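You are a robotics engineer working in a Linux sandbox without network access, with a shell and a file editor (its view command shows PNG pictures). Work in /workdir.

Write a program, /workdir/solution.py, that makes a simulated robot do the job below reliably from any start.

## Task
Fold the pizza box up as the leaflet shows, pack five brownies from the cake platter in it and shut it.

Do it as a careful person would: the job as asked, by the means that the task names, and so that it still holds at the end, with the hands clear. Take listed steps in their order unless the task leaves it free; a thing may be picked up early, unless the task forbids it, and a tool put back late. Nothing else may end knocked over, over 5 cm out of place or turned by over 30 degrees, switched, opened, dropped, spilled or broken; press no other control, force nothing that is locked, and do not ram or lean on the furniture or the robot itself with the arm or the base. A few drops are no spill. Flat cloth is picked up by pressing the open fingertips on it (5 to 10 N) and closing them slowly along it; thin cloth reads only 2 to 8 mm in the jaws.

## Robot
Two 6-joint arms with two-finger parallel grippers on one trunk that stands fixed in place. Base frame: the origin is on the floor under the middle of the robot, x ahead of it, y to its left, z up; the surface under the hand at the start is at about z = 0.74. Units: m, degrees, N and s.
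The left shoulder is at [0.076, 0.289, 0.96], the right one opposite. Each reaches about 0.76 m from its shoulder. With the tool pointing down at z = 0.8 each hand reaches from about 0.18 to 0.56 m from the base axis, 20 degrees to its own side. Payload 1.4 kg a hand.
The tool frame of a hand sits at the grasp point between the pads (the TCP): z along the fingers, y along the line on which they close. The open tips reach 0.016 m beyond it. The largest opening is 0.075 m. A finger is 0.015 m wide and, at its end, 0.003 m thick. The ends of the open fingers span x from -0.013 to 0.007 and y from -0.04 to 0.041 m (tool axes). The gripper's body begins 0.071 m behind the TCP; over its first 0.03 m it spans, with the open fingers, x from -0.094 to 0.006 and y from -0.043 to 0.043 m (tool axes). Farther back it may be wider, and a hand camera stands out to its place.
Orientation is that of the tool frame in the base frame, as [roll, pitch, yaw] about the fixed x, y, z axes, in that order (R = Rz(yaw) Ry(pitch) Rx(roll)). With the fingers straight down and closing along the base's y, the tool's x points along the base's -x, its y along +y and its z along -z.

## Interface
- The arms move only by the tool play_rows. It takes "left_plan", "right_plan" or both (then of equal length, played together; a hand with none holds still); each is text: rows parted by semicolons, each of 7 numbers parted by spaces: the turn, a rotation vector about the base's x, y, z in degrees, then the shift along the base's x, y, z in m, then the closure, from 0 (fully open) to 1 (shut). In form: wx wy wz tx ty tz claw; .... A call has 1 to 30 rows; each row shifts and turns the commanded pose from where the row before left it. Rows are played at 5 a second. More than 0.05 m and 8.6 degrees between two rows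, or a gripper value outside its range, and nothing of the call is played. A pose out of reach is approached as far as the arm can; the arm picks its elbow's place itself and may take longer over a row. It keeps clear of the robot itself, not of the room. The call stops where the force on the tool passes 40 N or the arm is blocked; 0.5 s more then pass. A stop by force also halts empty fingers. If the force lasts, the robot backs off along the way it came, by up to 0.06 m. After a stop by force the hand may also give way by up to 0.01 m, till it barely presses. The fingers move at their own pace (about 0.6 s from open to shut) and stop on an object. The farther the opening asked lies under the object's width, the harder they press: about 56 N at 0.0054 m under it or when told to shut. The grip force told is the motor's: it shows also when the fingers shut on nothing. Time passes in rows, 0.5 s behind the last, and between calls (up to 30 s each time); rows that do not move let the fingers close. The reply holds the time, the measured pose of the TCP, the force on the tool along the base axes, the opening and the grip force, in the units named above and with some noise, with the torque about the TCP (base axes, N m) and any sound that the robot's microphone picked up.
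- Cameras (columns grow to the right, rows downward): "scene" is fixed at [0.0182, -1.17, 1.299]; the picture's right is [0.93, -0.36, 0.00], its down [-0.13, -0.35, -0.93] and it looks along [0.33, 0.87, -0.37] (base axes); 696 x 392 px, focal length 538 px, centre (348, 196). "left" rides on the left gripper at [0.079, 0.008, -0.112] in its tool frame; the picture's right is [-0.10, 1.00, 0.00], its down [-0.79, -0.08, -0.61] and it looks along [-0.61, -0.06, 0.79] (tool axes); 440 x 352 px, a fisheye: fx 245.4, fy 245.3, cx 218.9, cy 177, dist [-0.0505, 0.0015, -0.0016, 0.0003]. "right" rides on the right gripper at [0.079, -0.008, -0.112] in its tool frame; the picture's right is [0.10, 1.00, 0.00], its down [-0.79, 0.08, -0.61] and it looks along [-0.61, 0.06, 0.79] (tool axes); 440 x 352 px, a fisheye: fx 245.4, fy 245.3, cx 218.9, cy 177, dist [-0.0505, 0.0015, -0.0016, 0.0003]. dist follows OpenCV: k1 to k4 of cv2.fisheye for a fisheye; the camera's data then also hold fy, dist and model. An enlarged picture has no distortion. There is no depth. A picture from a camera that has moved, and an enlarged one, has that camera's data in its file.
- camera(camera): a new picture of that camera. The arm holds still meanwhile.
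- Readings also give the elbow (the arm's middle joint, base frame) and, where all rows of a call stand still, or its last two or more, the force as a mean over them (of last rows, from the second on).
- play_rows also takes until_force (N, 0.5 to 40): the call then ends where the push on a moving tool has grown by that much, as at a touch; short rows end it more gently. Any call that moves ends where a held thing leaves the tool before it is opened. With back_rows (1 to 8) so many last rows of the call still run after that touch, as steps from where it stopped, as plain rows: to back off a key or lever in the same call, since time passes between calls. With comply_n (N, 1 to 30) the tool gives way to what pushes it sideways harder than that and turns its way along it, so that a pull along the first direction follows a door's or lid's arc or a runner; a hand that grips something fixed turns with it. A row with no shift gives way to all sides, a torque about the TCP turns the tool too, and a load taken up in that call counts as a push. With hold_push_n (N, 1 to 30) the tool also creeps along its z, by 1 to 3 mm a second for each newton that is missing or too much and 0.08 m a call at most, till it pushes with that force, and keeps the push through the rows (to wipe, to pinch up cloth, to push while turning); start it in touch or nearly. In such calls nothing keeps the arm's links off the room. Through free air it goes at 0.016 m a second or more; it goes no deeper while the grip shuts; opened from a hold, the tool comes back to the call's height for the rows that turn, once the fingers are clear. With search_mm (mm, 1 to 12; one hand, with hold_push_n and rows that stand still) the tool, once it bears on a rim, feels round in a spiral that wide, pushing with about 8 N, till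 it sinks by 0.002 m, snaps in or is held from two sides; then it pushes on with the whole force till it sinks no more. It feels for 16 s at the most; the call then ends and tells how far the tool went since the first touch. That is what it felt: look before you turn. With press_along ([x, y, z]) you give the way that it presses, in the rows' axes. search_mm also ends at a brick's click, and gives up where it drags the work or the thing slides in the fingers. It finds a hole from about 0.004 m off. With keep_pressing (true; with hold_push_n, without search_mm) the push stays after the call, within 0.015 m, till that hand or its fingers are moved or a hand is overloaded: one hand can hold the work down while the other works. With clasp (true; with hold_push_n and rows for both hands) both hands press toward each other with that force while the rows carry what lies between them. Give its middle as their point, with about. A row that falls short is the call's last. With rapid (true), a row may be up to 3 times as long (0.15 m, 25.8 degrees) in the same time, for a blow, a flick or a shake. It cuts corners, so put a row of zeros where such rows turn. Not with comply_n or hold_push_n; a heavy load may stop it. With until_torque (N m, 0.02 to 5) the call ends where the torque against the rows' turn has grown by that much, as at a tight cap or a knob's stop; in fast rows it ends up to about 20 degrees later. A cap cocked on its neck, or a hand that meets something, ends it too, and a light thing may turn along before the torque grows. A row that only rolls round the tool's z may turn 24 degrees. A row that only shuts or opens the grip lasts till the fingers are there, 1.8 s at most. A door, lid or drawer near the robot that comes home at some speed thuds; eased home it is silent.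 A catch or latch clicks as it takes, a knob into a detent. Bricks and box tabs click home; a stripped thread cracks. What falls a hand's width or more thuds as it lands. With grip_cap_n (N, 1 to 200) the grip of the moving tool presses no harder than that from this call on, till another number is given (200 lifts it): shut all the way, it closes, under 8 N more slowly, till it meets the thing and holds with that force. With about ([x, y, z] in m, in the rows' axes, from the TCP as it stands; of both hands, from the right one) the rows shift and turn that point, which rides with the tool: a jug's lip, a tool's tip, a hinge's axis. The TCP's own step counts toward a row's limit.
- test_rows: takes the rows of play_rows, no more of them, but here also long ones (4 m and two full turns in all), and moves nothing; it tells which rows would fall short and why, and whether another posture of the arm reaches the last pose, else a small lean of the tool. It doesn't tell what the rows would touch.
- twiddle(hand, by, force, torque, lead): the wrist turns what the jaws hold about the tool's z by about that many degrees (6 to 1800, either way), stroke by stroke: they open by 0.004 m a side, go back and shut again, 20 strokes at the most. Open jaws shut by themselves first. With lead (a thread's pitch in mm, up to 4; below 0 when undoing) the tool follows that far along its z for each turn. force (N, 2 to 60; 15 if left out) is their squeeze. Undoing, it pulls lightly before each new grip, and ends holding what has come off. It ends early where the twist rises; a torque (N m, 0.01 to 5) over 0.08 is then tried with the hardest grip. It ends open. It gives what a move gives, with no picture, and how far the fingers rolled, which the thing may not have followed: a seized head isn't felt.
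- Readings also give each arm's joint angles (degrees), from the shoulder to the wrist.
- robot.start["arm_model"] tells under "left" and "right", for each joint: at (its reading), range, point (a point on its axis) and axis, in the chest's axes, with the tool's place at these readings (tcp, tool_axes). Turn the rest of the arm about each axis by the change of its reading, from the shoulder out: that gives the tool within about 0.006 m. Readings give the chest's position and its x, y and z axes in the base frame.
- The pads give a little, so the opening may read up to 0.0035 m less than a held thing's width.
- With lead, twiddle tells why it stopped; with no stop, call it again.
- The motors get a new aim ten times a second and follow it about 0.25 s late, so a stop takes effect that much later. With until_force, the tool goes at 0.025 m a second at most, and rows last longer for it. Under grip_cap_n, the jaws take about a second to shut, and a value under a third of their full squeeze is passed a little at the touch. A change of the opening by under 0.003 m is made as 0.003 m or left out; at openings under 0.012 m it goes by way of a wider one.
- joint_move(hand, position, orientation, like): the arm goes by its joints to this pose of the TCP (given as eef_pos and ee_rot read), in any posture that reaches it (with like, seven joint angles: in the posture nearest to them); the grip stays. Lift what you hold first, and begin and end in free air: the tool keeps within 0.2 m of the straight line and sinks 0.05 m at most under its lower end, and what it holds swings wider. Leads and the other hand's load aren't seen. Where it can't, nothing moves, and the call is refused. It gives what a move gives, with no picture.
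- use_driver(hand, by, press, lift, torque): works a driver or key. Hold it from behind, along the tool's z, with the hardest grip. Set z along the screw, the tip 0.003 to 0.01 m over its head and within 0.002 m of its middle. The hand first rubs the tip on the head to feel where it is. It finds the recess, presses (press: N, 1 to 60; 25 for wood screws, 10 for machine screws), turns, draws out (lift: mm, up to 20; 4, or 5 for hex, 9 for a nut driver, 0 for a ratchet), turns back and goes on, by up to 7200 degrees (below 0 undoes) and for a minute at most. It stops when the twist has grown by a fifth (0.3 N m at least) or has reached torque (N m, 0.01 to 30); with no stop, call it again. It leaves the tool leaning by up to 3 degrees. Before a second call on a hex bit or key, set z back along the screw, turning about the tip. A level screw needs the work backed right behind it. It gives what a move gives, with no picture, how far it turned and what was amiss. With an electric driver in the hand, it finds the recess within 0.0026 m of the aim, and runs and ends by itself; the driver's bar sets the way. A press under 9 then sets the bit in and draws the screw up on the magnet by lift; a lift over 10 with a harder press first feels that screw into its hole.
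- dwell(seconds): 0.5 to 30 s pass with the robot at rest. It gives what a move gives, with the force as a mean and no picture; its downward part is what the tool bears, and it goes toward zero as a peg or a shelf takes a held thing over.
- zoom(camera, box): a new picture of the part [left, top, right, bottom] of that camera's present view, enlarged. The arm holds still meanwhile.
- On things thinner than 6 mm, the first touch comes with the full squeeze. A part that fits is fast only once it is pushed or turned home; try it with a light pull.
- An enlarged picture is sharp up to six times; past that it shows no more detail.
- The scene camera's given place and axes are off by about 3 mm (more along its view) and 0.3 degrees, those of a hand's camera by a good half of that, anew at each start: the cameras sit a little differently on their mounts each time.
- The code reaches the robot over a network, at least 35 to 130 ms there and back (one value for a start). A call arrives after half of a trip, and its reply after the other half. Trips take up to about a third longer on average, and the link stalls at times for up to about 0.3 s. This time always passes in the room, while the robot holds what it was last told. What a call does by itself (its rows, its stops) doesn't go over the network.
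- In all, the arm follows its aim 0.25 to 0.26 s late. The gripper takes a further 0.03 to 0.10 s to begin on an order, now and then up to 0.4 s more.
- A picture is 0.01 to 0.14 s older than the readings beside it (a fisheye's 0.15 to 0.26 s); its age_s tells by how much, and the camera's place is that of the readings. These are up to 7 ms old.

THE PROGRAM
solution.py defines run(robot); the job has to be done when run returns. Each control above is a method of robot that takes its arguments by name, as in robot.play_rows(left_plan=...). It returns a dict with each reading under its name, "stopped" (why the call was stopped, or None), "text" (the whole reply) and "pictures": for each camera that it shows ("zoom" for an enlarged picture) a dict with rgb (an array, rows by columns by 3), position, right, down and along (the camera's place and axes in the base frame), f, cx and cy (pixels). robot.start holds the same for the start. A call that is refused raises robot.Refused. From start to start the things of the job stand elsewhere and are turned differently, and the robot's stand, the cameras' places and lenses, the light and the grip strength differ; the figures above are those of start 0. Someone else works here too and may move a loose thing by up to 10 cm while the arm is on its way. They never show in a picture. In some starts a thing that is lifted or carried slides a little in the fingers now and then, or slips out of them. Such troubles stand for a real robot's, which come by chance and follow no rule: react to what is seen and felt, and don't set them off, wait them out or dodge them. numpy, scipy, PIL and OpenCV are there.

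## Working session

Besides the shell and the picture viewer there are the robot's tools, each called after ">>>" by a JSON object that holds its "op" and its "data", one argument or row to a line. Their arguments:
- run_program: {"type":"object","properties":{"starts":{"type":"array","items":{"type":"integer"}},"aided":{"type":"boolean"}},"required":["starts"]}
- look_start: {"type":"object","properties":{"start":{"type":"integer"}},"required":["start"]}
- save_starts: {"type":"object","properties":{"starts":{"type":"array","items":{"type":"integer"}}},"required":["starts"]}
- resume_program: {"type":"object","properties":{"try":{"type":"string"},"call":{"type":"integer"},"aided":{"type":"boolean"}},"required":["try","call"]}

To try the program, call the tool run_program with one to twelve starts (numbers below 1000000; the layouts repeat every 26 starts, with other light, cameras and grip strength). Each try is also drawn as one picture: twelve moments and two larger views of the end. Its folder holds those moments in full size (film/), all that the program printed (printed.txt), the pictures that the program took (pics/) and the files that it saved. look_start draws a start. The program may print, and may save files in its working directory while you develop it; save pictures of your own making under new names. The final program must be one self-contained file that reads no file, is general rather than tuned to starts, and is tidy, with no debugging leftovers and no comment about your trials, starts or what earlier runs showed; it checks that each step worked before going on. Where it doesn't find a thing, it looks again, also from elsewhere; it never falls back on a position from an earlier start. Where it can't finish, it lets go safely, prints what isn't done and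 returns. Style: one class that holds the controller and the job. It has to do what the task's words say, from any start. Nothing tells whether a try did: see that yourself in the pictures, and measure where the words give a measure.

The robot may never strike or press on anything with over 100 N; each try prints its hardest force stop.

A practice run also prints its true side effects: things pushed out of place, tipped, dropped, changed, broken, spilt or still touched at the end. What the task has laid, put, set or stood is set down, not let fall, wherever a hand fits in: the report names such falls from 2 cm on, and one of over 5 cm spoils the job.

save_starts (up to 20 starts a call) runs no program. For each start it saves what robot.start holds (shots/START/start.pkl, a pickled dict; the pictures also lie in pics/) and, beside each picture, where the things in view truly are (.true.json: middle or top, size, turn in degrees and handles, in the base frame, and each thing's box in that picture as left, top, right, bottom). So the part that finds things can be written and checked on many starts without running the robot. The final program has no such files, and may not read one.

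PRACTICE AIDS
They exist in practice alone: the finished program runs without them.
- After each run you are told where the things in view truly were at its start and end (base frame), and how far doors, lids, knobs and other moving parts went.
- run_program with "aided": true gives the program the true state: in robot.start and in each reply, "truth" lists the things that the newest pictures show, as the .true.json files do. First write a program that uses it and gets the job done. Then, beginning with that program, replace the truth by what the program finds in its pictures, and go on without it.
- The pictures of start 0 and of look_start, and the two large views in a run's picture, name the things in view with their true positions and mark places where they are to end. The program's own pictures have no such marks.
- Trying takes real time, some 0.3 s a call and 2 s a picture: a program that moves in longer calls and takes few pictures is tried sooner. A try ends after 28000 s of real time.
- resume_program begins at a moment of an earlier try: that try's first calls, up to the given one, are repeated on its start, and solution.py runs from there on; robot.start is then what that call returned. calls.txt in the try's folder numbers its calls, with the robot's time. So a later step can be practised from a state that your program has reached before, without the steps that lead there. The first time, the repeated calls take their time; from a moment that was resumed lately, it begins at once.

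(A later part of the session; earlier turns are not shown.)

```bash
cd /workdir
cat > dev/lib0.py <<'EOF'
import numpy as np, pickle, time, cv2
from scipy.spatial.transform import Rotation as Rot
def rv(v): return Rot.from_rotvec(np.radians(v)).as_matrix()
def rpy(a): return Rot.from_euler('xyz',a,degrees=True).as_matrix()
def log(R): return np.degrees(Rot.from_matrix(R).as_rotvec())
DOWN=np.diag([-1.,1,-1])
def ori(yaw=0,pitch=0,roll=0):
    """pitch>0: fingers point away from the camera side; roll about the tool x"""
    return rv([0,0,yaw])@rv([0,-pitch,0])@rv([roll,0,0])@DOWN
class Bot:
    def __init__(s,robot):
        s.r=robot; s.last=robot.start; s.L=[]
        s.cmd={h:s.pose(h) for h in('left','right')}
        s.grip={h:round(1-s.last[h+'_grip_width']/0.075,2) for h in('left','right')}
        s.grip={h:min(1,max(0,g)) for h,g in s.grip.items()}
    def pose(s,h): return np.array(s.last[h+'_eef_pos']),rpy(s.last[h+'_ee_rot'])
    def rows(s,h,way,step=0.03,turn=8):
        p,R=s.cmd[h]; g=s.grip[h]; out=[]
        for w in way:
            p1=p if w[0] is None else np.array(w[0],float); R1=R if w[1] is None else w[1]
            g=w[2] if len(w)>2 and w[2] is not None else g
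            d=log(R1@R.T); n=int(max(1,np.ceil(np.linalg.norm(p1-p)/step),np.ceil(np.linalg.norm(d)/turn)))
            out+=[np.r_[d/n,(p1-p)/n,g]]*n; p,R=p1,R1
        s.cmd[h]=(p,R); s.grip[h]=g
        return out
    def go(s,left=None,right=None,step=0.03,turn=8,tag='',**k):
        P={h:s.rows(h,w,step,turn) for h,w in(('left',left),('right',right)) if w}
        n=max(map(len,P.values()))
        for h in P: P[h]+=[np.r_[np.zeros(6),s.grip[h]]]*(n-len(P[h]))
        for i in range(0,n,30):
            s.last=s.r.play_rows(**{h+'_plan':';'.join(' '.join('%.5f'%v for v in r) for r in P[h][i:i+30]) for h in P},**k)
            if s.last['stopped']: print('STOP',tag,s.last['stopped'][:200]); break
        s.L.append(dict(tag=tag,cmd=dict(s.cmd),r=s.last))
        return s.last
    def pic(s,c,box=None,tag=''):
        r=s.r.zoom(camera=c,box=box) if box else s.r.camera(camera=c)
        p=r['pictures']['zoom' if box else c]
        s.L.append(dict(tag=tag,cam=c,pic=p,cmd=dict(s.cmd),r=s.last,truth=r.get('truth')))
        return p
    def save(s): pickle.dump(s.L,open('L.pkl','wb'))
EOF
cat > /tmp/e.py <<'EOF'
def run(robot):
    b=Bot(robot); t=time.time()
    b.go(left=[([0.30,0.35,0.98],ori())])
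    p=[0.36,-0.25,0.90]
    for yaw in (0,-45,-90,45,90):
        b.go(right=[(p,ori(yaw),0)],step=0.045); b.pic('right'); b.pic('scene',[240,100,400,230],'grip')
    b.go(right=[(p,ori(90),1)]*3); b.pic('scene',[240,100,400,230],'grip'); b.pic('right')
    b.go(right=[(p,ori(0),0)])
    print(time.time()-t,b.last['time_s'])
    for q,o in [([0.45,-0.15,0.85],ori()),([0.55,-0.15,0.85],ori(0,20)),([0.35,-0.1,0.82],ori(0,-20)),([0.45,0.0,0.85],ori(20,0,25)),([0.45,-0.3,0.85],ori(0,0,-25)),([0.4,-0.3,0.96],ori(0,0,0))]:
        b.go(right=[(q,o,0)],step=0.045); b.pic('right')
    b.go(right=[([0.3,-0.4,0.96],ori())],step=0.045)
    for q,o in [([0.4,0.1,0.95],ori()),([0.42,0.0,0.83],ori(0,0)),([0.45,-0.1,0.85],ori(-30,20)),([0.45,0.05,0.85],ori(-80,0)),([0.4,0.0,0.85],ori(40,0))]:
        b.go(left=[(q,o,0)],step=0.045); b.pic('left')
    b.pic('scene',[290,110,406,175],'front')
    b.go(left=[([0.30,0.35,0.98],ori())],step=0.045)
    b.pic('scene',[265,120,400,195],'front')
    print(time.time()-t,b.last['time_s'])
    b.save()
EOF
cat dev/lib0.py /tmp/e.py > solution.py
```

```text
(no output)
```

>>> {"op": "run_program", "data": {
  "starts": [13]
}}

```text
start 13: the program ran to its end; ended at 43 s after 46 calls; force stops 0; side effects: none; picture: runs/006_start13/film.png
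truly, at the start (base frame, m): pizza box middle [0.476, -0.11, 0.741], turned 174.0 degrees; brownie middle [0.716, -0.172, 0.757], turned -88.0 degrees; pizza box inside top [0.475, -0.112, 0.743], turned 174.0 degrees; brownie middle [0.714, -0.017, 0.757], turned -92.0 degrees; brownie middle [0.715, -0.25, 0.757], turned -87.0 degrees; brownie middle [0.716, 0.06, 0.757], turned -87.0 degrees; brownie middle [0.715, -0.095, 0.757], turned -91.0 degrees; pizza box right back ear middle [0.342, -0.224, 0.741], turned to 0.0 degrees (shut 90.0, open 0.0); pizza box right side middle [0.354, -0.098, 0.741], turned to 0.0 degrees (shut 90.0, open 0.0); pizza box right lid wing middle [0.339, -0.351, 0.741], turned to 0.0 degrees (shut 90.0, open 0.0); pizza box back wall middle [0.463, -0.237, 0.741], turned to -0.0 degrees (shut 90.0, open 0.0); pizza box right front ear middle [0.367, 0.029, 0.741], turned to -0.0 degrees (shut 90.0, open 0.0); pizza box lid middle [0.451, -0.358, 0.741], turned to 0.0 degrees (shut 90.0, open 0.0); pizza box inner wall middle [0.494, 0.074, 0.741], turned to 0.0 degrees (shut 90.0, open 0.0); pizza box wall top middle [0.491, 0.045, 0.741], turned to -0.0 degrees (shut 90.0, open 0.0); pizza box front wall middle [0.488, 0.017, 0.741], turned to -0.0 degrees (shut 90.0, open 0.0)
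truly, at the end (base frame, m): pizza box middle [0.476, -0.11, 0.741], turned 174.0 degrees; brownie middle [0.716, -0.172, 0.757], turned -88.0 degrees; pizza box inside top [0.475, -0.112, 0.743], turned 174.0 degrees; brownie middle [0.714, -0.017, 0.757], turned -92.0 degrees; brownie middle [0.715, -0.25, 0.757], turned -87.0 degrees; brownie middle [0.716, 0.06, 0.757], turned -87.0 degrees; brownie middle [0.715, -0.095, 0.757], turned -91.0 degrees; pizza box right lid wing middle [0.339, -0.351, 0.741], turned to 0.0 degrees (shut 90.0, open 0.0); pizza box lid middle [0.451, -0.358, 0.741], turned to 0.0 degrees (shut 90.0, open 0.0); pizza box lid flap middle [0.44, -0.475, 0.741], turned to 0.0 degrees (shut 90.0, open 0.0); pizza box right back ear middle [0.342, -0.224, 0.741], turned to 0.0 degrees (shut 90.0, open 0.0); pizza box back wall middle [0.463, -0.237, 0.741], turned to -0.0 degrees (shut 90.0, open 0.0); pizza box left lid wing middle [0.563, -0.373, 0.741], turned to 0.0 degrees (shut 90.0, open 0.0); pizza box right side middle [0.354, -0.098, 0.741], turned to 0.0 degrees (shut 90.0, open 0.0); pizza box left back ear middle [0.585, -0.248, 0.741], turned to 0.0 degrees (shut 90.0, open 0.0); pizza box right front ear middle [0.367, 0.029, 0.741], turned to -0.0 degrees (shut 90.0, open 0.0)
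truly, parts that move: pizza box right back ear turns from 90 (shut) to 0 (open) degrees: 0 at the start, 0 to 0 on the way, 0 at the end; pizza box right side turns from 90 (shut) to 0 (open) degrees: 0 at the start, 0 to 0 on the way, 0 at the end; pizza box right lid wing turns from 90 (shut) to 0 (open) degrees: 0 at the start, 0 to 0 on the way, 0 at the end; pizza box back wall turns from 90 (shut) to 0 (open) degrees: -0 at the start, -0 to -0 on the way, -0 at the end; pizza box right front ear turns from 90 (shut) to 0 (open) degrees: -0 at the start, -0 to -0 on the way, -0 at the end; pizza box lid turns from 90 (shut) to 0 (open) degrees: 0 at the start, 0 to 0 on the way, 0 at the end; pizza box inner wall turns from 90 (shut) to 0 (open) degrees: 0 at the start, 0 to 0 on the way, 0 at the end; pizza box wall top turns from 90 (shut) to 0 (open) degrees: -0 at the start, -0 to -0 on the way, -0 at the end
50.78022599220276 18.1
117.62506937980652 42.5
```

```bash
cd /workdir; cat > dev/mont.py <<'EOF'
import pickle,sys,numpy as np,cv2
from PIL import Image
def mont(ims,cols,out='/tmp/a.png',scale=1,labels=None):
    h=max(i.shape[0] for i in ims); w=max(i.shape[1] for i in ims)
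    rows=(len(ims)+cols-1)//cols
    M=np.zeros((rows*h,cols*w,3),np.uint8)
    for k,i in enumerate(ims):
        i=np.ascontiguousarray(i).copy()
        if labels: cv2.putText(i,str(labels[k]),(4,16),0,0.55,(255,0,0),2)
        M[k//cols*h:k//cols*h+i.shape[0],k%cols*w:k%cols*w+i.shape[1]]=i
    if scale!=1: M=cv2.resize(M,None,fx=scale,fy=scale,interpolation=cv2.INTER_AREA if scale<1 else cv2.INTER_CUBIC)
    Image.fromarray(M).save(out)
EOF
python3 - <<'EOF'
import sys; sys.path.insert(0,'dev')
from mont import *
L=pickle.load(open('runs/006_start13/L.pkl','rb'))
mont([e['pic']['rgb'] for e in L if e.get('cam') in('left','right')][:16],4,scale=0.85)
mont([e['pic']['rgb'] for e in L if e.get('cam')=='scene'],3,'/tmp/b.png',scale=0.8)
EOF
```

```text
(no output)
```

View /tmp/a.png

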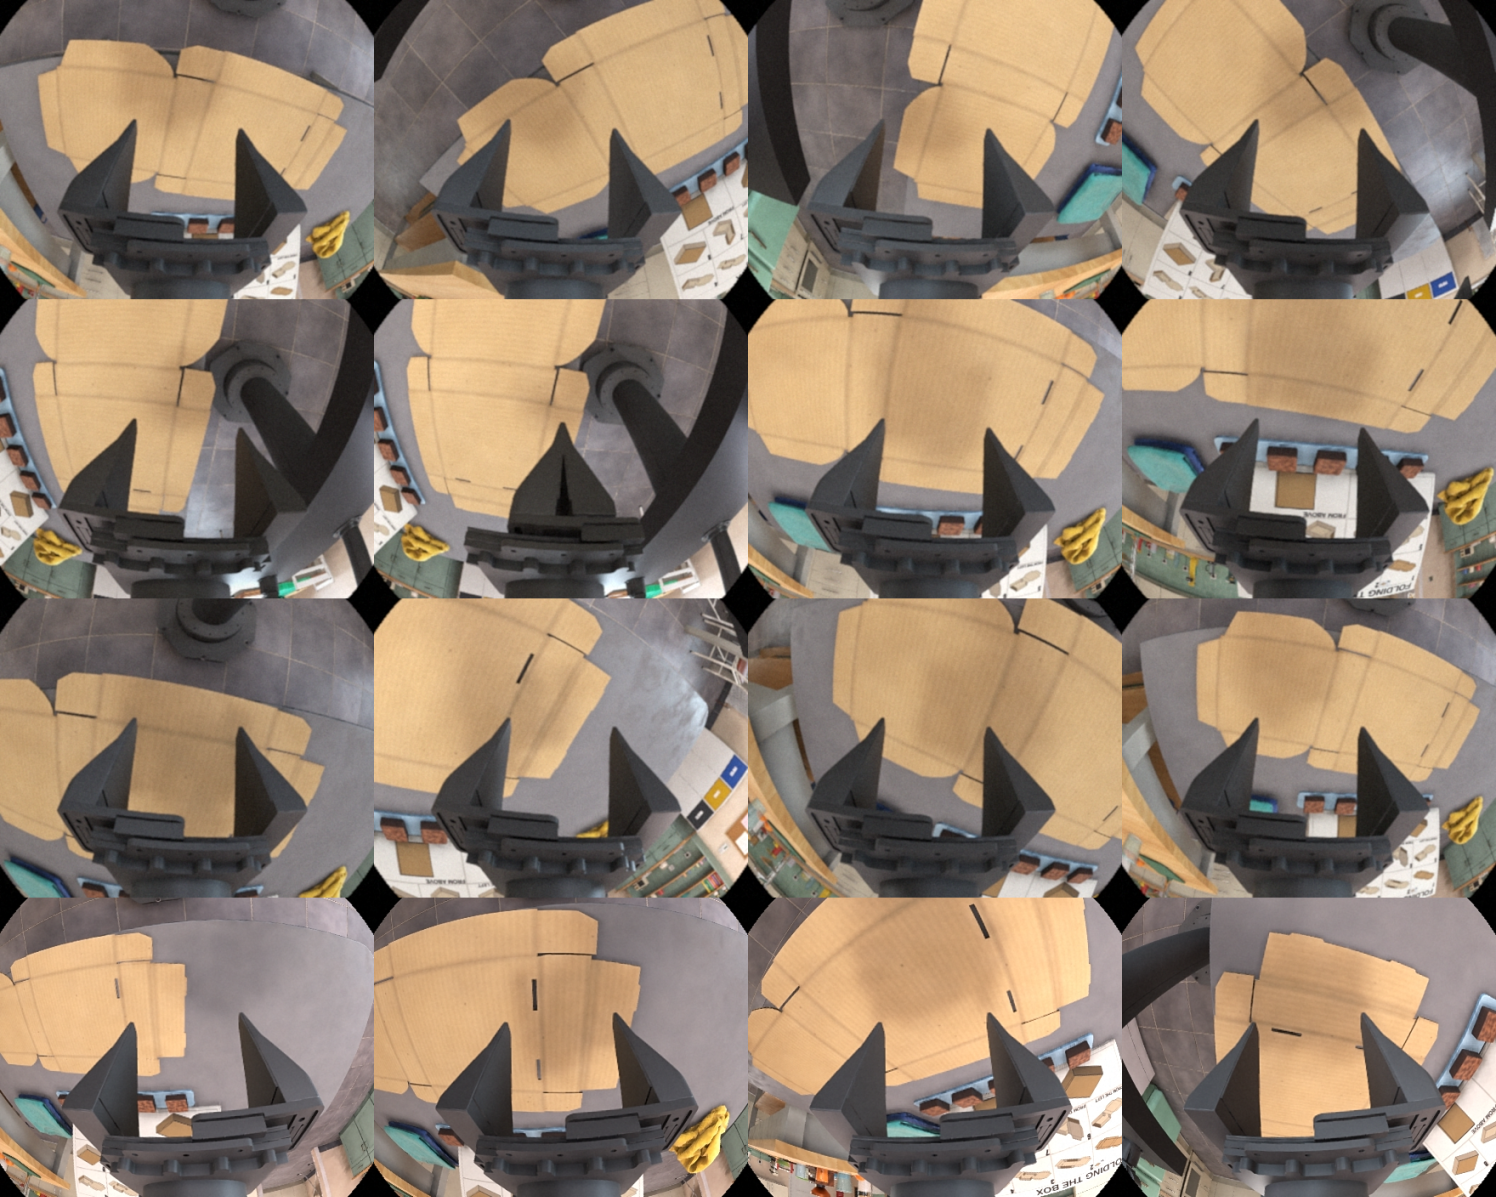

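View /tmp/b.png

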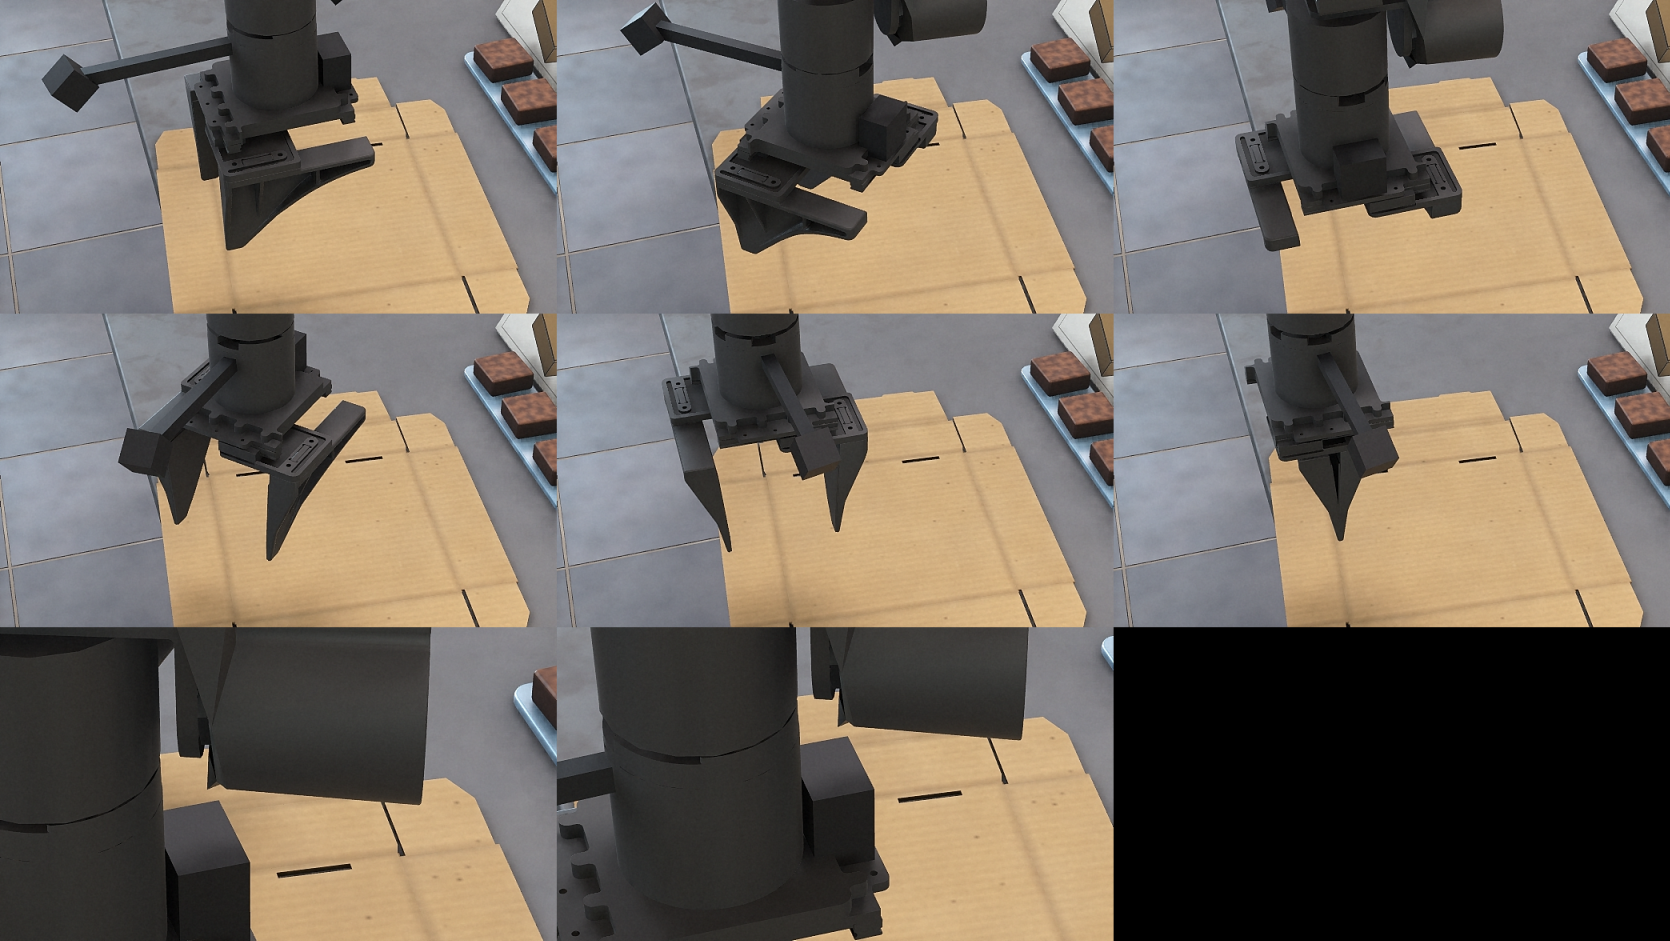

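```bash
cd /workdir; cat > dev/vis0.py <<'EOF'
import numpy as np, cv2
from scipy.spatial.transform import Rotation as Rot
from scipy.ndimage import map_coordinates
def mir(p): return [(-x,y) for x,y in p][::-1]
def sym(p): return p+mir(p)
half=[(0.028+0.007,0.2075),(0.037,0.2105),(0.070,0.2105),(0.072,0.2075),(0.094,0.2075),(0.094,0.1535),(0.098,0.1535),(0.098,0.1),(0.0995,0.1),(0.0995,0.1597),(0.136,0.1597),(0.146,0.140),(0.146,0.0995),(0.148,0.0995),(0.148,-0.0995),(0.146,-0.0995),(0.146,-0.137),(0.136,-0.157),(0.0995,-0.157),(0.0995,-0.1),(0.097,-0.1),(0.097,-0.1535),(0.0935,-0.1535),(0.0935,-0.159),(0.101,-0.1605),(0.109,-0.1655),(0.118,-0.1745),(0.1275,-0.1885),(0.1355,-0.205),(0.1355,-0.322),(0.0935,-0.3395),(0.0935,-0.3467),(0.088,-0.3467),(0.076,-0.3887)]
OUT=np.array(sym(half))
def cam_of(p):
    return np.array(p['position'],float),np.stack([p['right'],p['down'],p['along']],1)
def orth(R):
    u,_,v=np.linalg.svd(R); return u@v
def proj(p,Q):
    r=np.hypot(Q[...,0],Q[...,1])+1e-12
    if p.get('model')=='fisheye':
        th=np.arctan2(r,Q[...,2]); k=p['dist']; t2=th*th
        d=th*(1+t2*(k[0]+t2*(k[1]+t2*(k[2]+t2*k[3]))))/r
    else: d=1/np.maximum(Q[...,2],1e-6)
    return np.stack([p['f']*Q[...,0]*d+p['cx'],p.get('fy',p['f'])*Q[...,1]*d+p['cy']],-1)
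def cardness(rgb):
    f=rgb.astype(np.float32)+4
    return (f[...,0]-f[...,2])/(f[...,0]+f[...,2])
def samples(step=0.004):
    P=[];T=[]
    for a,b in zip(OUT,np.roll(OUT,-1,0)):
        L=np.linalg.norm(b-a)
        if L<0.007: continue
        if 0.096<abs(a[0])<0.1 and 0.096<abs(b[0])<0.1: continue
        n=max(1,int(L/step))
        for t in (np.arange(n)+.5)/n: P.append(a+t*(b-a)); T.append((b-a)/L)
    return np.array(P),np.array(T)
SP,ST=samples()
def fit(p,c,R,half_px=0.0):
    """c,R: camera in box frame (z=0 table)"""
    rgb=p['rgb']; lum=cv2.GaussianBlur(rgb[...,0].astype(np.float32)-rgb[...,2]*0.6,(0,0),0.6); cd=cardness(cv2.GaussianBlur(rgb,(0,0),1))
    g=rgb.max(2).astype(np.float32)
    P=np.c_[SP,np.full(len(SP),0.003)]; N=np.c_[-ST[:,1],ST[:,0],np.zeros(len(SP))]
    for rad in (30,30,20,12,8,5,3,3,2):
        u=proj(p,(P-c)@R); t=proj(p,(P+0.001*np.c_[ST,np.zeros(len(SP))]-c)@R)-u; t/=np.linalg.norm(t,axis=1,keepdims=True)
        n=np.c_[-t[:,1],t[:,0]]; n*=np.sign(((proj(p,(P+0.001*N-c)@R)-u)*n).sum(1))[:,None]
        s=np.arange(-rad-3,rad+3.01,0.5); xy=u[:,None]+s[None,:,None]*n[:,None]-half_px
        S=lambda im:map_coordinates(im,[xy[...,1],xy[...,0]],order=1,cval=0)
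        v=S(lum); d=v[:,4:-8]-v[:,8:-4]; C=S(cd); G=S(g)
        ok=(C[:,:-12]>0.15)&(C[:,12:]<0.12)&(G[:,12:]>75)
        d=d*ok; k=d.argmax(1); m=(d.max(1)>12)&(k>0)&(k<d.shape[1]-1); k=np.clip(k,1,d.shape[1]-2); i=np.arange(len(k))
        d=v[:,4:-8]-v[:,8:-4]
        den=d[i,k-1]-2*d[i,k]+d[i,k+1]; off=s[k+6]+0.5*np.clip(0.5*(d[i,k-1]-d[i,k+1])/np.minimum(den,-1e-3),-1,1)
        tgt=u+off[:,None]*n
        for it in range(4):
            f=lambda x:((proj(p,(P-c-x[:3])@(Rot.from_rotvec(x[3:]).as_matrix()@R))-tgt)*n).sum(1)[m]
            r=f(np.zeros(6)); J=np.stack([(f(e*1e-5)-r)/1e-5 for e in np.eye(6)],1)
            w=1/(1+(r/(rad/4))**2)
            x=-np.linalg.solve(J.T@(J*w[:,None])+np.diag([1e4]*3+[2e2]*3),J.T@(w*r))
            c=c+x[:3]; R=Rot.from_rotvec(x[3:]).as_matrix()@R
    return c,R,m,r,tgt
EOF
cat > /tmp/t.py <<'EOF'
import sys; sys.path.insert(0,'dev')
from mont import *; from vis0 import *; from lib0 import *
np.set_printoptions(precision=1,suppress=True,linewidth=200)
L=pickle.load(open('runs/006_start13/L.pkl','rb'))
B=np.array([0.4757,-0.110,0.74]); RB=rv([0,0,-5.8])
ims=[]
for e in L:
    h=e.get('cam')
    if h in('left','right'):
        p=e['pic']; c,R=cam_of(p); R=orth(R)
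        c1,R1,m,r,tgt=fit(p,(c-B)@RB,RB.T@R)
        im=p['rgb'].copy(); u=proj(p,(np.c_[SP,np.full(len(SP),0.003)]-c1)@R1)
        for q,k in zip(u,m): cv2.circle(im,tuple(np.round(q).astype(int)),1,(0,255,0) if k else (255,0,0),-1)
        ims.append(im)
        c1=RB@c1+B; R1=RB@R1
        tp=np.array(e['r'][h+'_eef_pos']); TR=rpy(e['r'][h+'_ee_rot']); dR=R1@R.T
        tt=c1+dR@(tp-c)
        print(h[0],m.sum(),'%.2f'%np.median(abs(r)),'dtcp',(tt-tp)*1e3,'drot',log(dR),'tool',TR.T@log(dR),'q',e['r'][h+'_joint angles'],'read-cmd',(tp-e['cmd'][h][0])*1e3, (TR.T@(c-tp))*1e3)
mont(ims[4:16],4,scale=0.8)
EOF
python3 /tmp/t.py
```

```text
r 345 0.17 dtcp [-5.   3.5  6.8] drot [0.9 0.5 0.8] tool [-0.9  0.5 -0.8] q [8.6, 17.7, 0.0, 101.2, 60.2, 90.0, 8.6] read-cmd [-0.2  1.7  4.7] [  79.2   -6.8 -113.1]
r 257 0.11 dtcp [-3.4  1.9  2.4] drot [1.2 0.3 2.3] tool [-0.6  1.  -2.3] q [3.7, 16.3, 0.0, 104.7, 59.7, 90.0, 47.9] read-cmd [ 0.1  1.9 -1.1] [  79.6   -7.3 -112.7]
r 228 0.10 dtcp [-4.   3.4  2.3] drot [1.2 0.1 2.8] tool [ 0.1  1.2 -2.8] q [1.5, 10.1, 0.0, 112.6, 58.2, 90.0, 90.8] read-cmd [ 0.6  1.8 -2.2] [  79.7   -8.2 -112.8]
r 248 0.12 dtcp [-1.3 -1.4  1.8] drot [ 0.9  0.4 -1. ] tool [-0.9 -0.3  1. ] q [13.5, 18.2, 0.0, 102.5, 59.8, 90.0, -30.6] read-cmd [ 0.6 -0.9 -2.8] [  78.5   -7.1 -113.2]
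r 226 0.12 dtcp [ 0.8 -1.4  2.7] drot [ 0.9  0.8 -1. ] tool [-0.9 -0.8  1. ] q [17.2, 12.5, 0.0, 109.6, 58.2, 90.0, -72.0] read-cmd [ 0.5 -0.5 -1.8] [  78.6   -7.6 -112.6]
r 223 0.15 dtcp [-0.2 -0.4  1. ] drot [0.8 0.3 0.6] tool [-0.3 -0.8 -0.6] q [17.3, 12.3, 0.0, 109.7, 58.2, 90.0, -72.4] read-cmd [ 0.5 -0.4 -1.3] [  78.5   -7.6 -112.8]
r 224 0.23 dtcp [-4.  -8.2  2.7] drot [0.8 0.1 0.6] tool [-0.8  0.1 -0.6] q [19.0, 45.2, 0.0, 70.7, 63.5, 89.9, 19.0] read-cmd [-2.4 -1.   2.6] [  79.    -7.  -113.1]
r 180 0.13 dtcp [-10.   -2.2  -1.3] drot [0.4 1.9 1.1] tool [-0.8  1.9 -0.9] q [17.7, 50.1, 0.0, 61.5, 49.9, 95.5, 16.7] read-cmd [-4.   1.3  2.9] [  78.9   -6.6 -113.2]
r 226 0.23 dtcp [ 5.2 -1.3  1.8] drot [ 0.8 -0.   0.2] tool [-0.7 -0.  -0.5] q [26.9, 50.5, 0.0, 74.0, 72.0, 81.6, 25.5] read-cmd [ 6.7 -1.3  3.9] [  79.8   -7.4 -112.3]
r 125 0.22 dtcp [-7.7 -2.9 -3.9] drot [-1.4 -1.7 -2.3] tool [ 1.9 -2.   1.7] q [28.4, 65.1, 0.0, 36.5, 73.9, 65.8, 9.7] read-cmd [ 1.5 -2.9  5.2] [  78.8   -6.6 -112.5]
r 200 0.16 dtcp [-1.7  8.4  0.3] drot [2.5 1.5 1. ] tool [-2.5  0.9 -1.6] q [9.5, 44.6, 0.0, 76.5, 63.7, 114.1, 9.9] read-cmd [-1.5  3.3 -1.8] [  79.    -7.3 -113. ]
r 371 0.16 dtcp [-2.9  0.9  1.4] drot [ 0.7 -0.1  0.3] tool [-0.7 -0.1 -0.3] q [0.3, 25.9, 0.0, 78.8, 76.4, 90.5, 0.3] read-cmd [-1.1  0.1 -6.1] [  79.5   -6.9 -112.8]
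l 274 0.19 dtcp [ 4.9  7.3 -4.7] drot [1.  1.1 0.8] tool [-1.   1.1 -0.8] q [27.2, 36.9, 0.0, 62.1, 80.5, 89.6, 27.0] read-cmd [-0.2  1.3  1.5] [  78.1    6.9 -114.6]
l 215 0.14 dtcp [ 4.4 19.1 -4.4] drot [1.4 0.2 0.6] tool [-1.4  0.2 -0.6] q [36.3, 60.9, 0.0, 45.9, 73.0, 89.5, 36.1] read-cmd [0.9 0.8 4.8] [  78.     6.9 -114.2]
l 240 0.17 dtcp [ -1.6  19.5 -18.9] drot [3.4 2.5 0.3] tool [-1.8  3.8  0.2] q [45.6, 74.5, 0.0, 16.0, 71.0, 94.9, 15.4] read-cmd [ 1.1  4.2 -2.5] [  77.7    7.5 -113.3]
l 107 0.44 dtcp [ -9.7  16.2 -20.3] drot [-12.7  -3.4   3.6] tool [ -1.1 -13.1  -3.5] q [36.6, 58.8, 0.0, 48.1, 73.5, 89.9, -43.2] read-cmd [ 0.  -3.  -7.2] [  78.5    8.8 -114.3]
l 134 0.18 dtcp [  5.2  18.  -11.2] drot [ 1.2  0.6 -2.5] tool [-1.3 -0.3  2.5] q [35.8, 48.5, 0.0, 66.8, 65.4, 89.8, 75.5] read-cmd [ 0.3  1.5 -5.7] [  78.5    6.5 -114.5]
```

View /tmp/a.png

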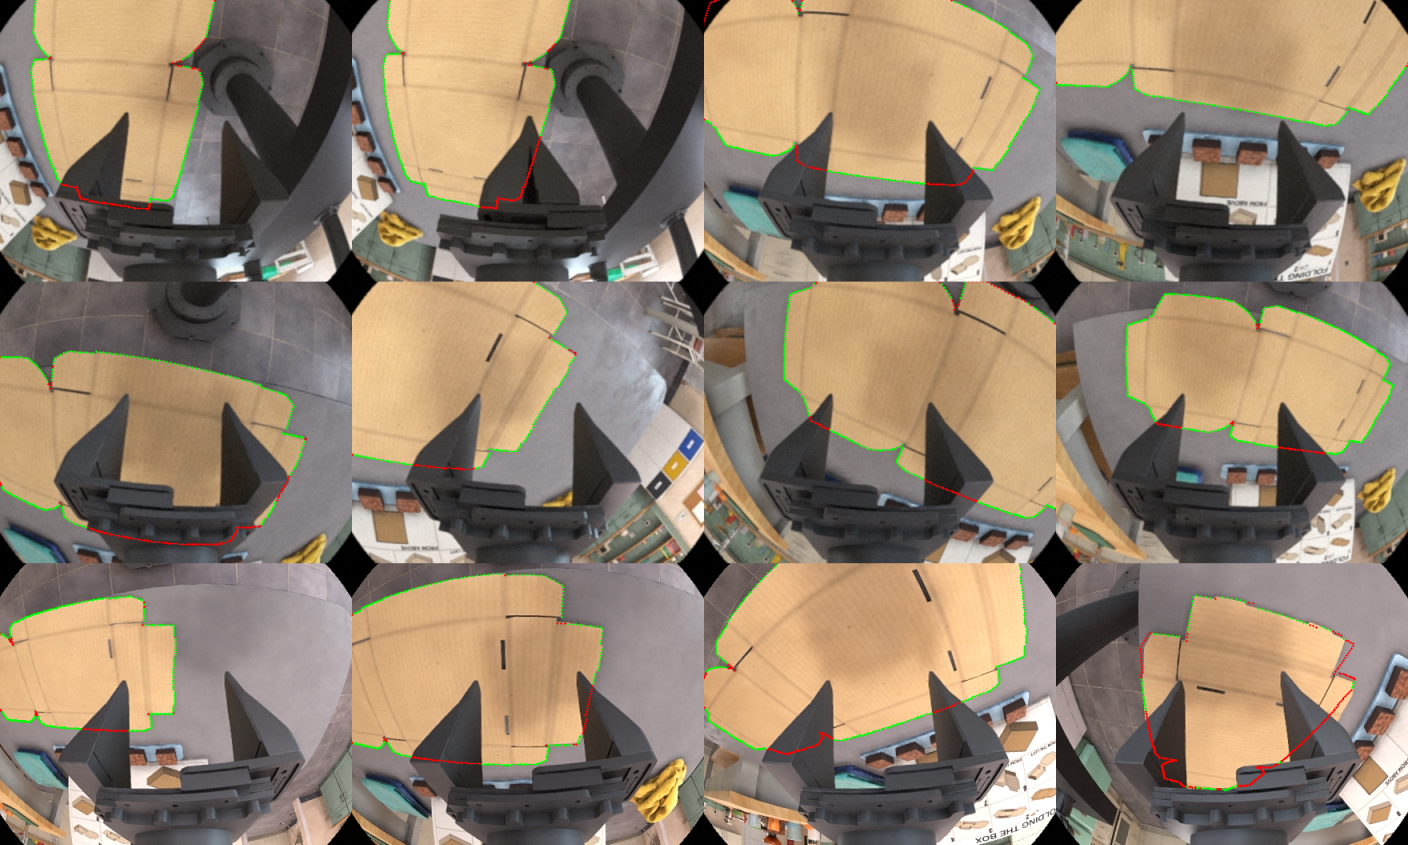

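```bash
cd /workdir; cat > dev/kin0.py <<'EOF'
import numpy as np
from scipy.spatial.transform import Rotation as Rot
def axrot(a,t):
    K=np.array([[0,-a[2],a[1]],[a[2],0,-a[0]],[-a[1],a[0],0]]); return np.eye(3)+np.sin(t)*K+(1-np.cos(t))*K@K
class Kin:
    def __init__(s,start,h):
        m=start['arm_model'][h]; k=[0,1,3,4,5,6]; ch=np.array(start['chest position'])
        s.at=np.radians(m['at'])[k]; s.lim=np.radians(m['range'])[k]; s.pt=np.array(m['point'])[k]+ch
        s.ax=np.array(m['axis'])[k]; s.ax/=np.linalg.norm(s.ax,axis=1)[:,None]
        s.tcp=np.array(m['tcp'])+ch; u,_,v=np.linalg.svd(np.array(m['tool_axes']).T); s.R=u@v
    def fk(s,q):
        R=np.eye(3); t=np.zeros(3); P=[];A=[]
        for i in range(6):
            P.append(R@s.pt[i]+t); A.append(R@s.ax[i]); Q=axrot(s.ax[i],q[i]-s.at[i])
            t=t+R@(s.pt[i]-Q@s.pt[i]); R=R@Q
        p=R@s.tcp+t; P=np.array(P);A=np.array(A)
        return p,R@s.R,np.r_[np.cross(A,p-P).T,A.T],P
    def ik(s,p,R,q=None,margin=0):
        q=s.at.copy() if q is None else q.copy()
        for i in range(60):
            p0,R0,J,_=s.fk(q); e=np.r_[p-p0,0.2*Rot.from_matrix(R@R0.T).as_rotvec()]
            if np.linalg.norm(e)<1e-4: break
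            J[3:]*=0.2; d=J.T@np.linalg.solve(J@J.T+1e-4*np.eye(6),e); d*=min(1,0.4/np.abs(d).max())
            q=np.clip(q+d,s.lim[:,0]+margin,s.lim[:,1]-margin)
        return q,np.linalg.norm(e)
EOF
cat > /tmp/t.py <<'EOF'
import sys; sys.path.insert(0,'dev')
from mont import *; from vis0 import *; from lib0 import *; from kin0 import *
np.set_printoptions(precision=1,suppress=True,linewidth=200)
ims=[]
for h in('left','right'):
  M=[]
  for s in range(26):
    d=pickle.load(open(f'shots/{s}/start.pkl','rb')); p=d['pictures'][h]; c,R=cam_of(p)
    tp=np.array(d[h+'_eef_pos']); TR=rpy(d[h+'_ee_rot'])
    M.append(np.r_[TR.T@(c-tp)*1e3,log(TR.T@orth(R))])
    if s<8:
        im=cv2.resize(p['rgb'][120:170,140:310],None,fx=3,fy=3,interpolation=cv2.INTER_CUBIC)
        for y in(-0.0375,0.0375):
            u=proj(p,(tp+TR@np.array([0.003,y,0.016])-c)@R); cv2.circle(im,(int((u[0]-140+.5)*3),int((u[1]-120+.5)*3)),2,(255,0,0),-1)
        ims.append(im)
  print(h,np.mean(M,0).round(2).tolist(),np.std(M,0).round(2).tolist(),p['f'],p['cx'],p['cy'])
mont(ims,4,scale=0.8)
d=pickle.load(open(f'shots/0/start.pkl','rb')); K=Kin(d,'right')
for pitch in(-30,-20,-10,0,15,30,45,60,75):
    o=[]
    for z in(0.756,0.81,0.9):
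      for yaw in (0,90):
        ok=[r for r in np.arange(0.06,0.8,0.01) if K.ik(np.array([0.06+r,-0.3,z]),rv([0,-pitch,0])@ori(yaw),np.radians([0,50,70,60,90,-yaw]),0.03)[1]<1e-3]
        o.append('%.2f-%.2f'%(min(ok),max(ok)) if ok else '   none  ')
    print(pitch,o)
EOF
python3 /tmp/t.py
```

```text
left [79.1, 7.63, -114.05, -28.45, -31.35, 91.76] [0.63, 0.71, 0.31, 0.07, 0.07, 0.06] 245.4 218.9 177.0
right [78.84, -7.69, -112.73, -30.56, -27.72, 81.09] [0.49, 0.51, 0.16, 0.05, 0.06, 0.06] 245.4 218.9 177.0
-30 ['0.06-0.35', '0.06-0.38', '0.06-0.33', '0.06-0.35', '0.06-0.25', '0.06-0.25']
-20 ['0.06-0.40', '0.06-0.44', '0.06-0.38', '0.06-0.42', '0.06-0.32', '0.06-0.34']
-10 ['0.06-0.45', '0.06-0.49', '0.06-0.43', '0.06-0.47', '0.06-0.39', '0.06-0.42']
0 ['0.07-0.49', '0.10-0.53', '0.06-0.48', '0.06-0.52', '0.06-0.45', '0.06-0.49']
15 ['0.13-0.55', '0.17-0.59', '0.06-0.54', '0.11-0.59', '0.06-0.52', '0.06-0.56']
30 ['0.20-0.61', '0.23-0.65', '0.15-0.61', '0.21-0.65', '0.06-0.59', '0.07-0.63']
45 ['0.26-0.67', '0.06-0.70', '0.24-0.67', '0.06-0.70', '0.12-0.65', '0.10-0.69']
60 ['0.33-0.72', '0.06-0.73', '0.30-0.72', '0.06-0.74', '0.19-0.71', '0.06-0.74']
75 ['0.47-0.74', '0.06-0.74', '0.42-0.75', '0.06-0.76', '0.33-0.75', '0.06-0.76']
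```

View /tmp/a.png

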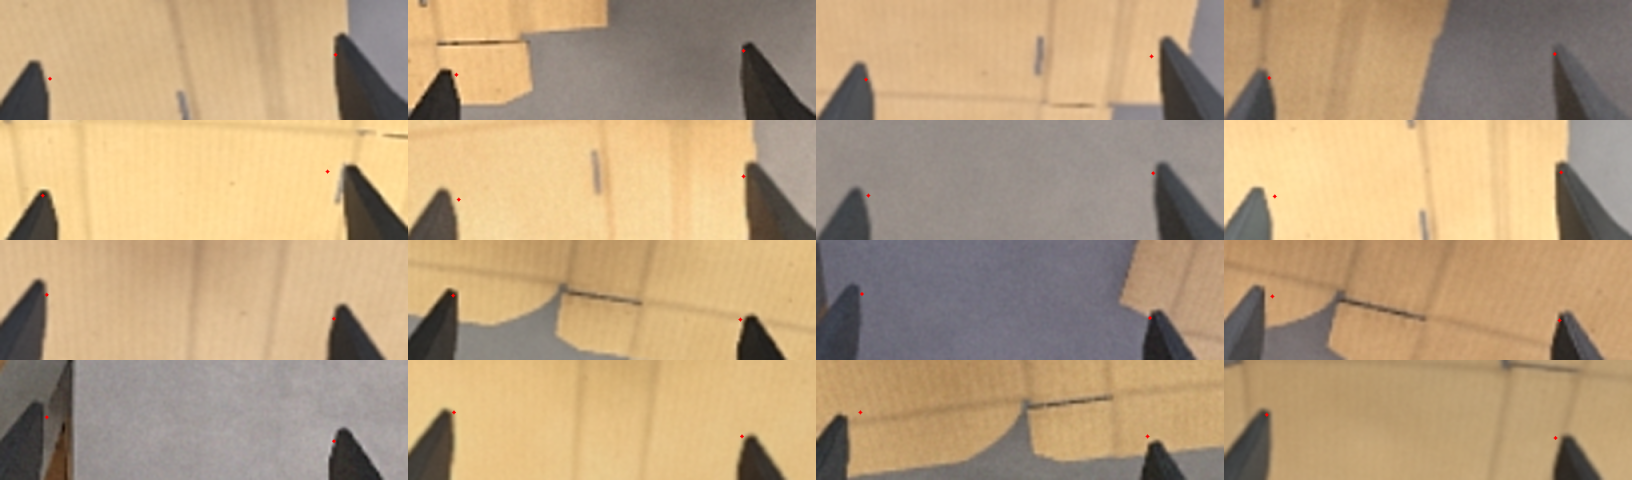

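```bash
cd /workdir
cat > dev/exp0.py <<'EOF'
np.set_printoptions(precision=1,suppress=True,linewidth=200)
def angles(r):
    return {t['name'][10:]:t['now'] for t in r.get('truth',[]) if 'now' in t and abs(t['now'])>=1}
def boxtruth(r):
    t=[t for t in r['truth'] if t['name']=='pizza box']
    return (t[0]['centre'],t[0]['yaw'],t[0]['tilt']) if t else None
class X(Bot):
    def __init__(s,robot,B=None,yaw=None):
        super().__init__(robot)
        if B is None:
            c,y,_=boxtruth(robot.start); B=c[:2]; yaw=y+180
        s.B=np.array([B[0],B[1],0.74]); s.RB=rv([0,0,yaw]); s.off={h:(np.zeros(3),np.eye(3)) for h in s.cmd}
    def W(s,h,pt,R,tip=(0,0,0.016),g=None):
        """command that puts tool point tip at box point pt"""
        R=s.RB@R; p=s.B+s.RB@np.array(pt)-R@np.array(tip); dp,dR=s.off[h]
        return (p-dp,dR.T@R,g)
    def locate(s,h,tip=(0,0,0.016),use=True):
        p=s.pic(h); c,R=cam_of(p); R=orth(R); tp,TR=s.pose(h); dp,dR=s.off[h]
        c0=tp+dp+dR@(c-tp); R0=dR@R
        c1,R1,m,r,_=fit(p,(c0-s.B)@s.RB,s.RB.T@R0)
        c1=s.RB@c1+s.B; R1=s.RB@R1; D=R1@R.T; tt=c1+D@(tp-c); TT=D@TR
        if use: s.off[h]=(tt-s.cmd[h][0],TT@s.cmd[h][1].T)
        print('loc',h,m.sum(),'%.2f'%np.median(abs(r)),'tip',(tt+TT@np.array(tip)-s.B)@s.RB*1e3,'off',(tt-s.cmd[h][0])*1e3,log(TT@s.cmd[h][1].T))
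    def rep(s,tag,h):
        r=s.last; print(tag,angles(r),boxtruth(r),'F',r[h+'_contact_force'],'lag',(s.pose(h)[0]-s.cmd[h][0])*1e3)
EOF
cat > /tmp/e.py <<'EOF'
def run(robot):
    b=X(robot)
    Rr=rv([0,-15,0])@ori(90); tip=(0,0.0375,0.016)
    print('finger',Rr@np.array(tip))
    Rl=ori(0)
    b.go(left=[b.W('left',[0.03,0.08,0.04],Rl,g=1)],right=[b.W('right',[-0.165,-0.08,0.035],Rr,tip,0)],step=0.04)
    b.locate('left'); b.locate('right',tip)
    b.go(left=[b.W('left',[0.03,0.08,-0.012],Rl)],right=[b.W('right',[-0.160,-0.08,-0.004],Rr,tip)],step=0.015)
    b.rep('down','left'); b.rep('down','right'); b.locate('left',use=False); b.locate('right',tip,False)
    b.go(right=[b.W('right',[-0.142,-0.08,-0.003],Rr,tip)],step=0.005); b.rep('push','right'); b.locate('right',tip,False)
    b.pic('scene',[250,170,450,290])
    for a in (10,20,35,60):
        t=np.radians(a); r=0.045
        b.go(right=[b.W('right',[-0.0964-r*np.cos(t),-0.08,r*np.sin(t)],Rr,tip)],step=0.005); b.rep('arc%d'%a,'right'); b.pic('right')
    b.save()
EOF
cat dev/lib0.py dev/vis0.py dev/exp0.py /tmp/e.py > solution.py
```

```text
(no output)
```

>>> {"op": "run_program", "data": {
  "starts": [5],
  "aided": true
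}}

```text
start 5: the program ran to its end; ended at 11 s after 17 calls; force stops 0; side effects: bake box is still touched; picture: runs/007_start5/film.png
truly, at the start (base frame, m): pizza box middle [0.426, -0.003, 0.741], turned -179.0 degrees; brownie middle [0.616, 0.11, 0.757], turned -87.0 degrees; pizza box inside top [0.426, -0.005, 0.743], turned -179.0 degrees; brownie middle [0.616, -0.122, 0.757], turned -88.0 degrees; brownie middle [0.615, -0.2, 0.757], turned -87.0 degrees; brownie middle [0.614, 0.033, 0.757], turned -92.0 degrees; brownie middle [0.615, -0.045, 0.757], turned -91.0 degrees; pizza box right back ear middle [0.307, -0.133, 0.741], turned to 0.0 degrees (shut 90.0, open 0.0); pizza box right front ear middle [0.3, 0.121, 0.741], turned to -0.0 degrees (shut 90.0, open 0.0); pizza box right lid wing middle [0.32, -0.259, 0.741], turned to 0.0 degrees (shut 90.0, open 0.0); pizza box right side middle [0.303, -0.006, 0.741], turned to 0.0 degrees (shut 90.0, open 0.0); pizza box back wall middle [0.429, -0.13, 0.741], turned to -0.0 degrees (shut 90.0, open 0.0); pizza box lid middle [0.432, -0.252, 0.741], turned to 0.0 degrees (shut 90.0, open 0.0); pizza box front wall middle [0.422, 0.124, 0.741], turned to -0.0 degrees (shut 90.0, open 0.0); pizza box wall top middle [0.422, 0.153, 0.741], turned to -0.0 degrees (shut 90.0, open 0.0); pizza box inner wall middle [0.421, 0.181, 0.741], turned to 0.0 degrees (shut 90.0, open 0.0)
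truly, at the end (base frame, m): pizza box middle [0.426, -0.003, 0.741], turned -179.0 degrees; brownie middle [0.616, 0.11, 0.757], turned -87.0 degrees; pizza box inside top [0.426, -0.005, 0.743], turned -179.0 degrees; brownie middle [0.616, -0.122, 0.757], turned -88.0 degrees; brownie middle [0.615, -0.2, 0.757], turned -87.0 degrees; brownie middle [0.614, 0.033, 0.757], turned -92.0 degrees; brownie middle [0.615, -0.045, 0.757], turned -91.0 degrees; pizza box front wall middle [0.422, 0.124, 0.741], turned to 0.0 degrees (shut 90.0, open 0.0); pizza box right back ear middle [0.307, -0.133, 0.741], turned to -0.0 degrees (shut 90.0, open 0.0); pizza box wall top middle [0.422, 0.153, 0.741], turned to 0.0 degrees (shut 90.0, open 0.0); pizza box right side middle [0.303, -0.006, 0.741], turned to -0.0 degrees (shut 90.0, open 0.0); pizza box left front ear middle [0.544, 0.127, 0.741], turned to 0.0 degrees (shut 90.0, open 0.0); pizza box inner wall middle [0.421, 0.181, 0.741], turned to 0.0 degrees (shut 90.0, open 0.0); pizza box back wall middle [0.429, -0.13, 0.741], turned to -0.0 degrees (shut 90.0, open 0.0); pizza box left side middle [0.548, 0.0, 0.741], turned to -0.0 degrees (shut 90.0, open 0.0); pizza box right front ear middle [0.3, 0.121, 0.741], turned to 0.0 degrees (shut 90.0, open 0.0)
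truly, parts that move: pizza box right back ear turns from 90 (shut) to 0 (open) degrees: 0 at the start, 0 to 0 on the way, -0 at the end; pizza box right front ear turns from 90 (shut) to 0 (open) degrees: -0 at the start, -0 to -0 on the way, 0 at the end; pizza box right lid wing turns from 90 (shut) to 0 (open) degrees: 0 at the start, 0 to 0 on the way, 0 at the end; pizza box right side turns from 90 (shut) to 0 (open) degrees: 0 at the start, 0 to 0 on the way, -0 at the end; pizza box back wall turns from 90 (shut) to 0 (open) degrees: -0 at the start, -0 to -0 on the way, -0 at the end; pizza box lid turns from 90 (shut) to 0 (open) degrees: 0 at the start, 0 to 0 on the way, 0 at the end; pizza box front wall turns from 90 (shut) to 0 (open) degrees: -0 at the start, -0 to -0 on the way, 0 at the end; pizza box wall top turns from 90 (shut) to 0 (open) degrees: -0 at the start, -0 to -0 on the way, 0 at the end
finger [-0.  0. -0.]
loc left 140 0.15 tip [36.3 88.  32.1] off [ 6.3  9.  -8. ] [-3.1  0.6  0.5]
loc right 184 0.12 tip [-161.6  -86.7   33.1] off [ 3.8 -7.1 -2.2] [-1.1  0.5 -1.7]
down {} ([0.426, -0.003, 0.741], -179.0, 0) F [-2.7, 2.3, 1.7] lag [ 3.1 -0.1  7.5]
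down {} ([0.426, -0.003, 0.741], -179.0, 0) F [0.2, 0.6, 1.5] lag [2.1 1.  4.6]
loc left 118 0.18 tip [36.2 85.3 -5.3] off [12.6 14.4 -1.3] [-3.1  1.2  0.7]
loc right 140 0.11 tip [-157.9  -81.4   -2.3] off [ 5.9 -8.2 -0.4] [-1.4  0.4 -1.5]
push {} ([0.426, -0.003, 0.741], -179.0, 0) F [-4.0, 0.1, 4.1] lag [-12.1  -1.    1.8]
loc right 118 0.08 tip [-157.4  -81.7   -2.3] off [-10.8  -8.   -2.7] [-1.7  2.6 -0.2]
arc10 {} ([0.426, -0.003, 0.741], -179.0, 0) F [-0.7, 0.1, -1.1] lag [-5.5 -0.9 -5.1]
arc20 {} ([0.426, -0.003, 0.741], -179.0, 0) F [-0.6, 0.1, -0.4] lag [-6.1 -1.7 -7.3]
arc35 {} ([0.426, -0.003, 0.741], -179.0, 0) F [-0.1, 0.3, -1.3] lag [-6.4 -1.3 -7.5]
arc60 {} ([0.426, -0.003, 0.741], -179.0, 0) F [0.5, 0.3, -0.9] lag [-5.1 -1.6 -8.7]
```

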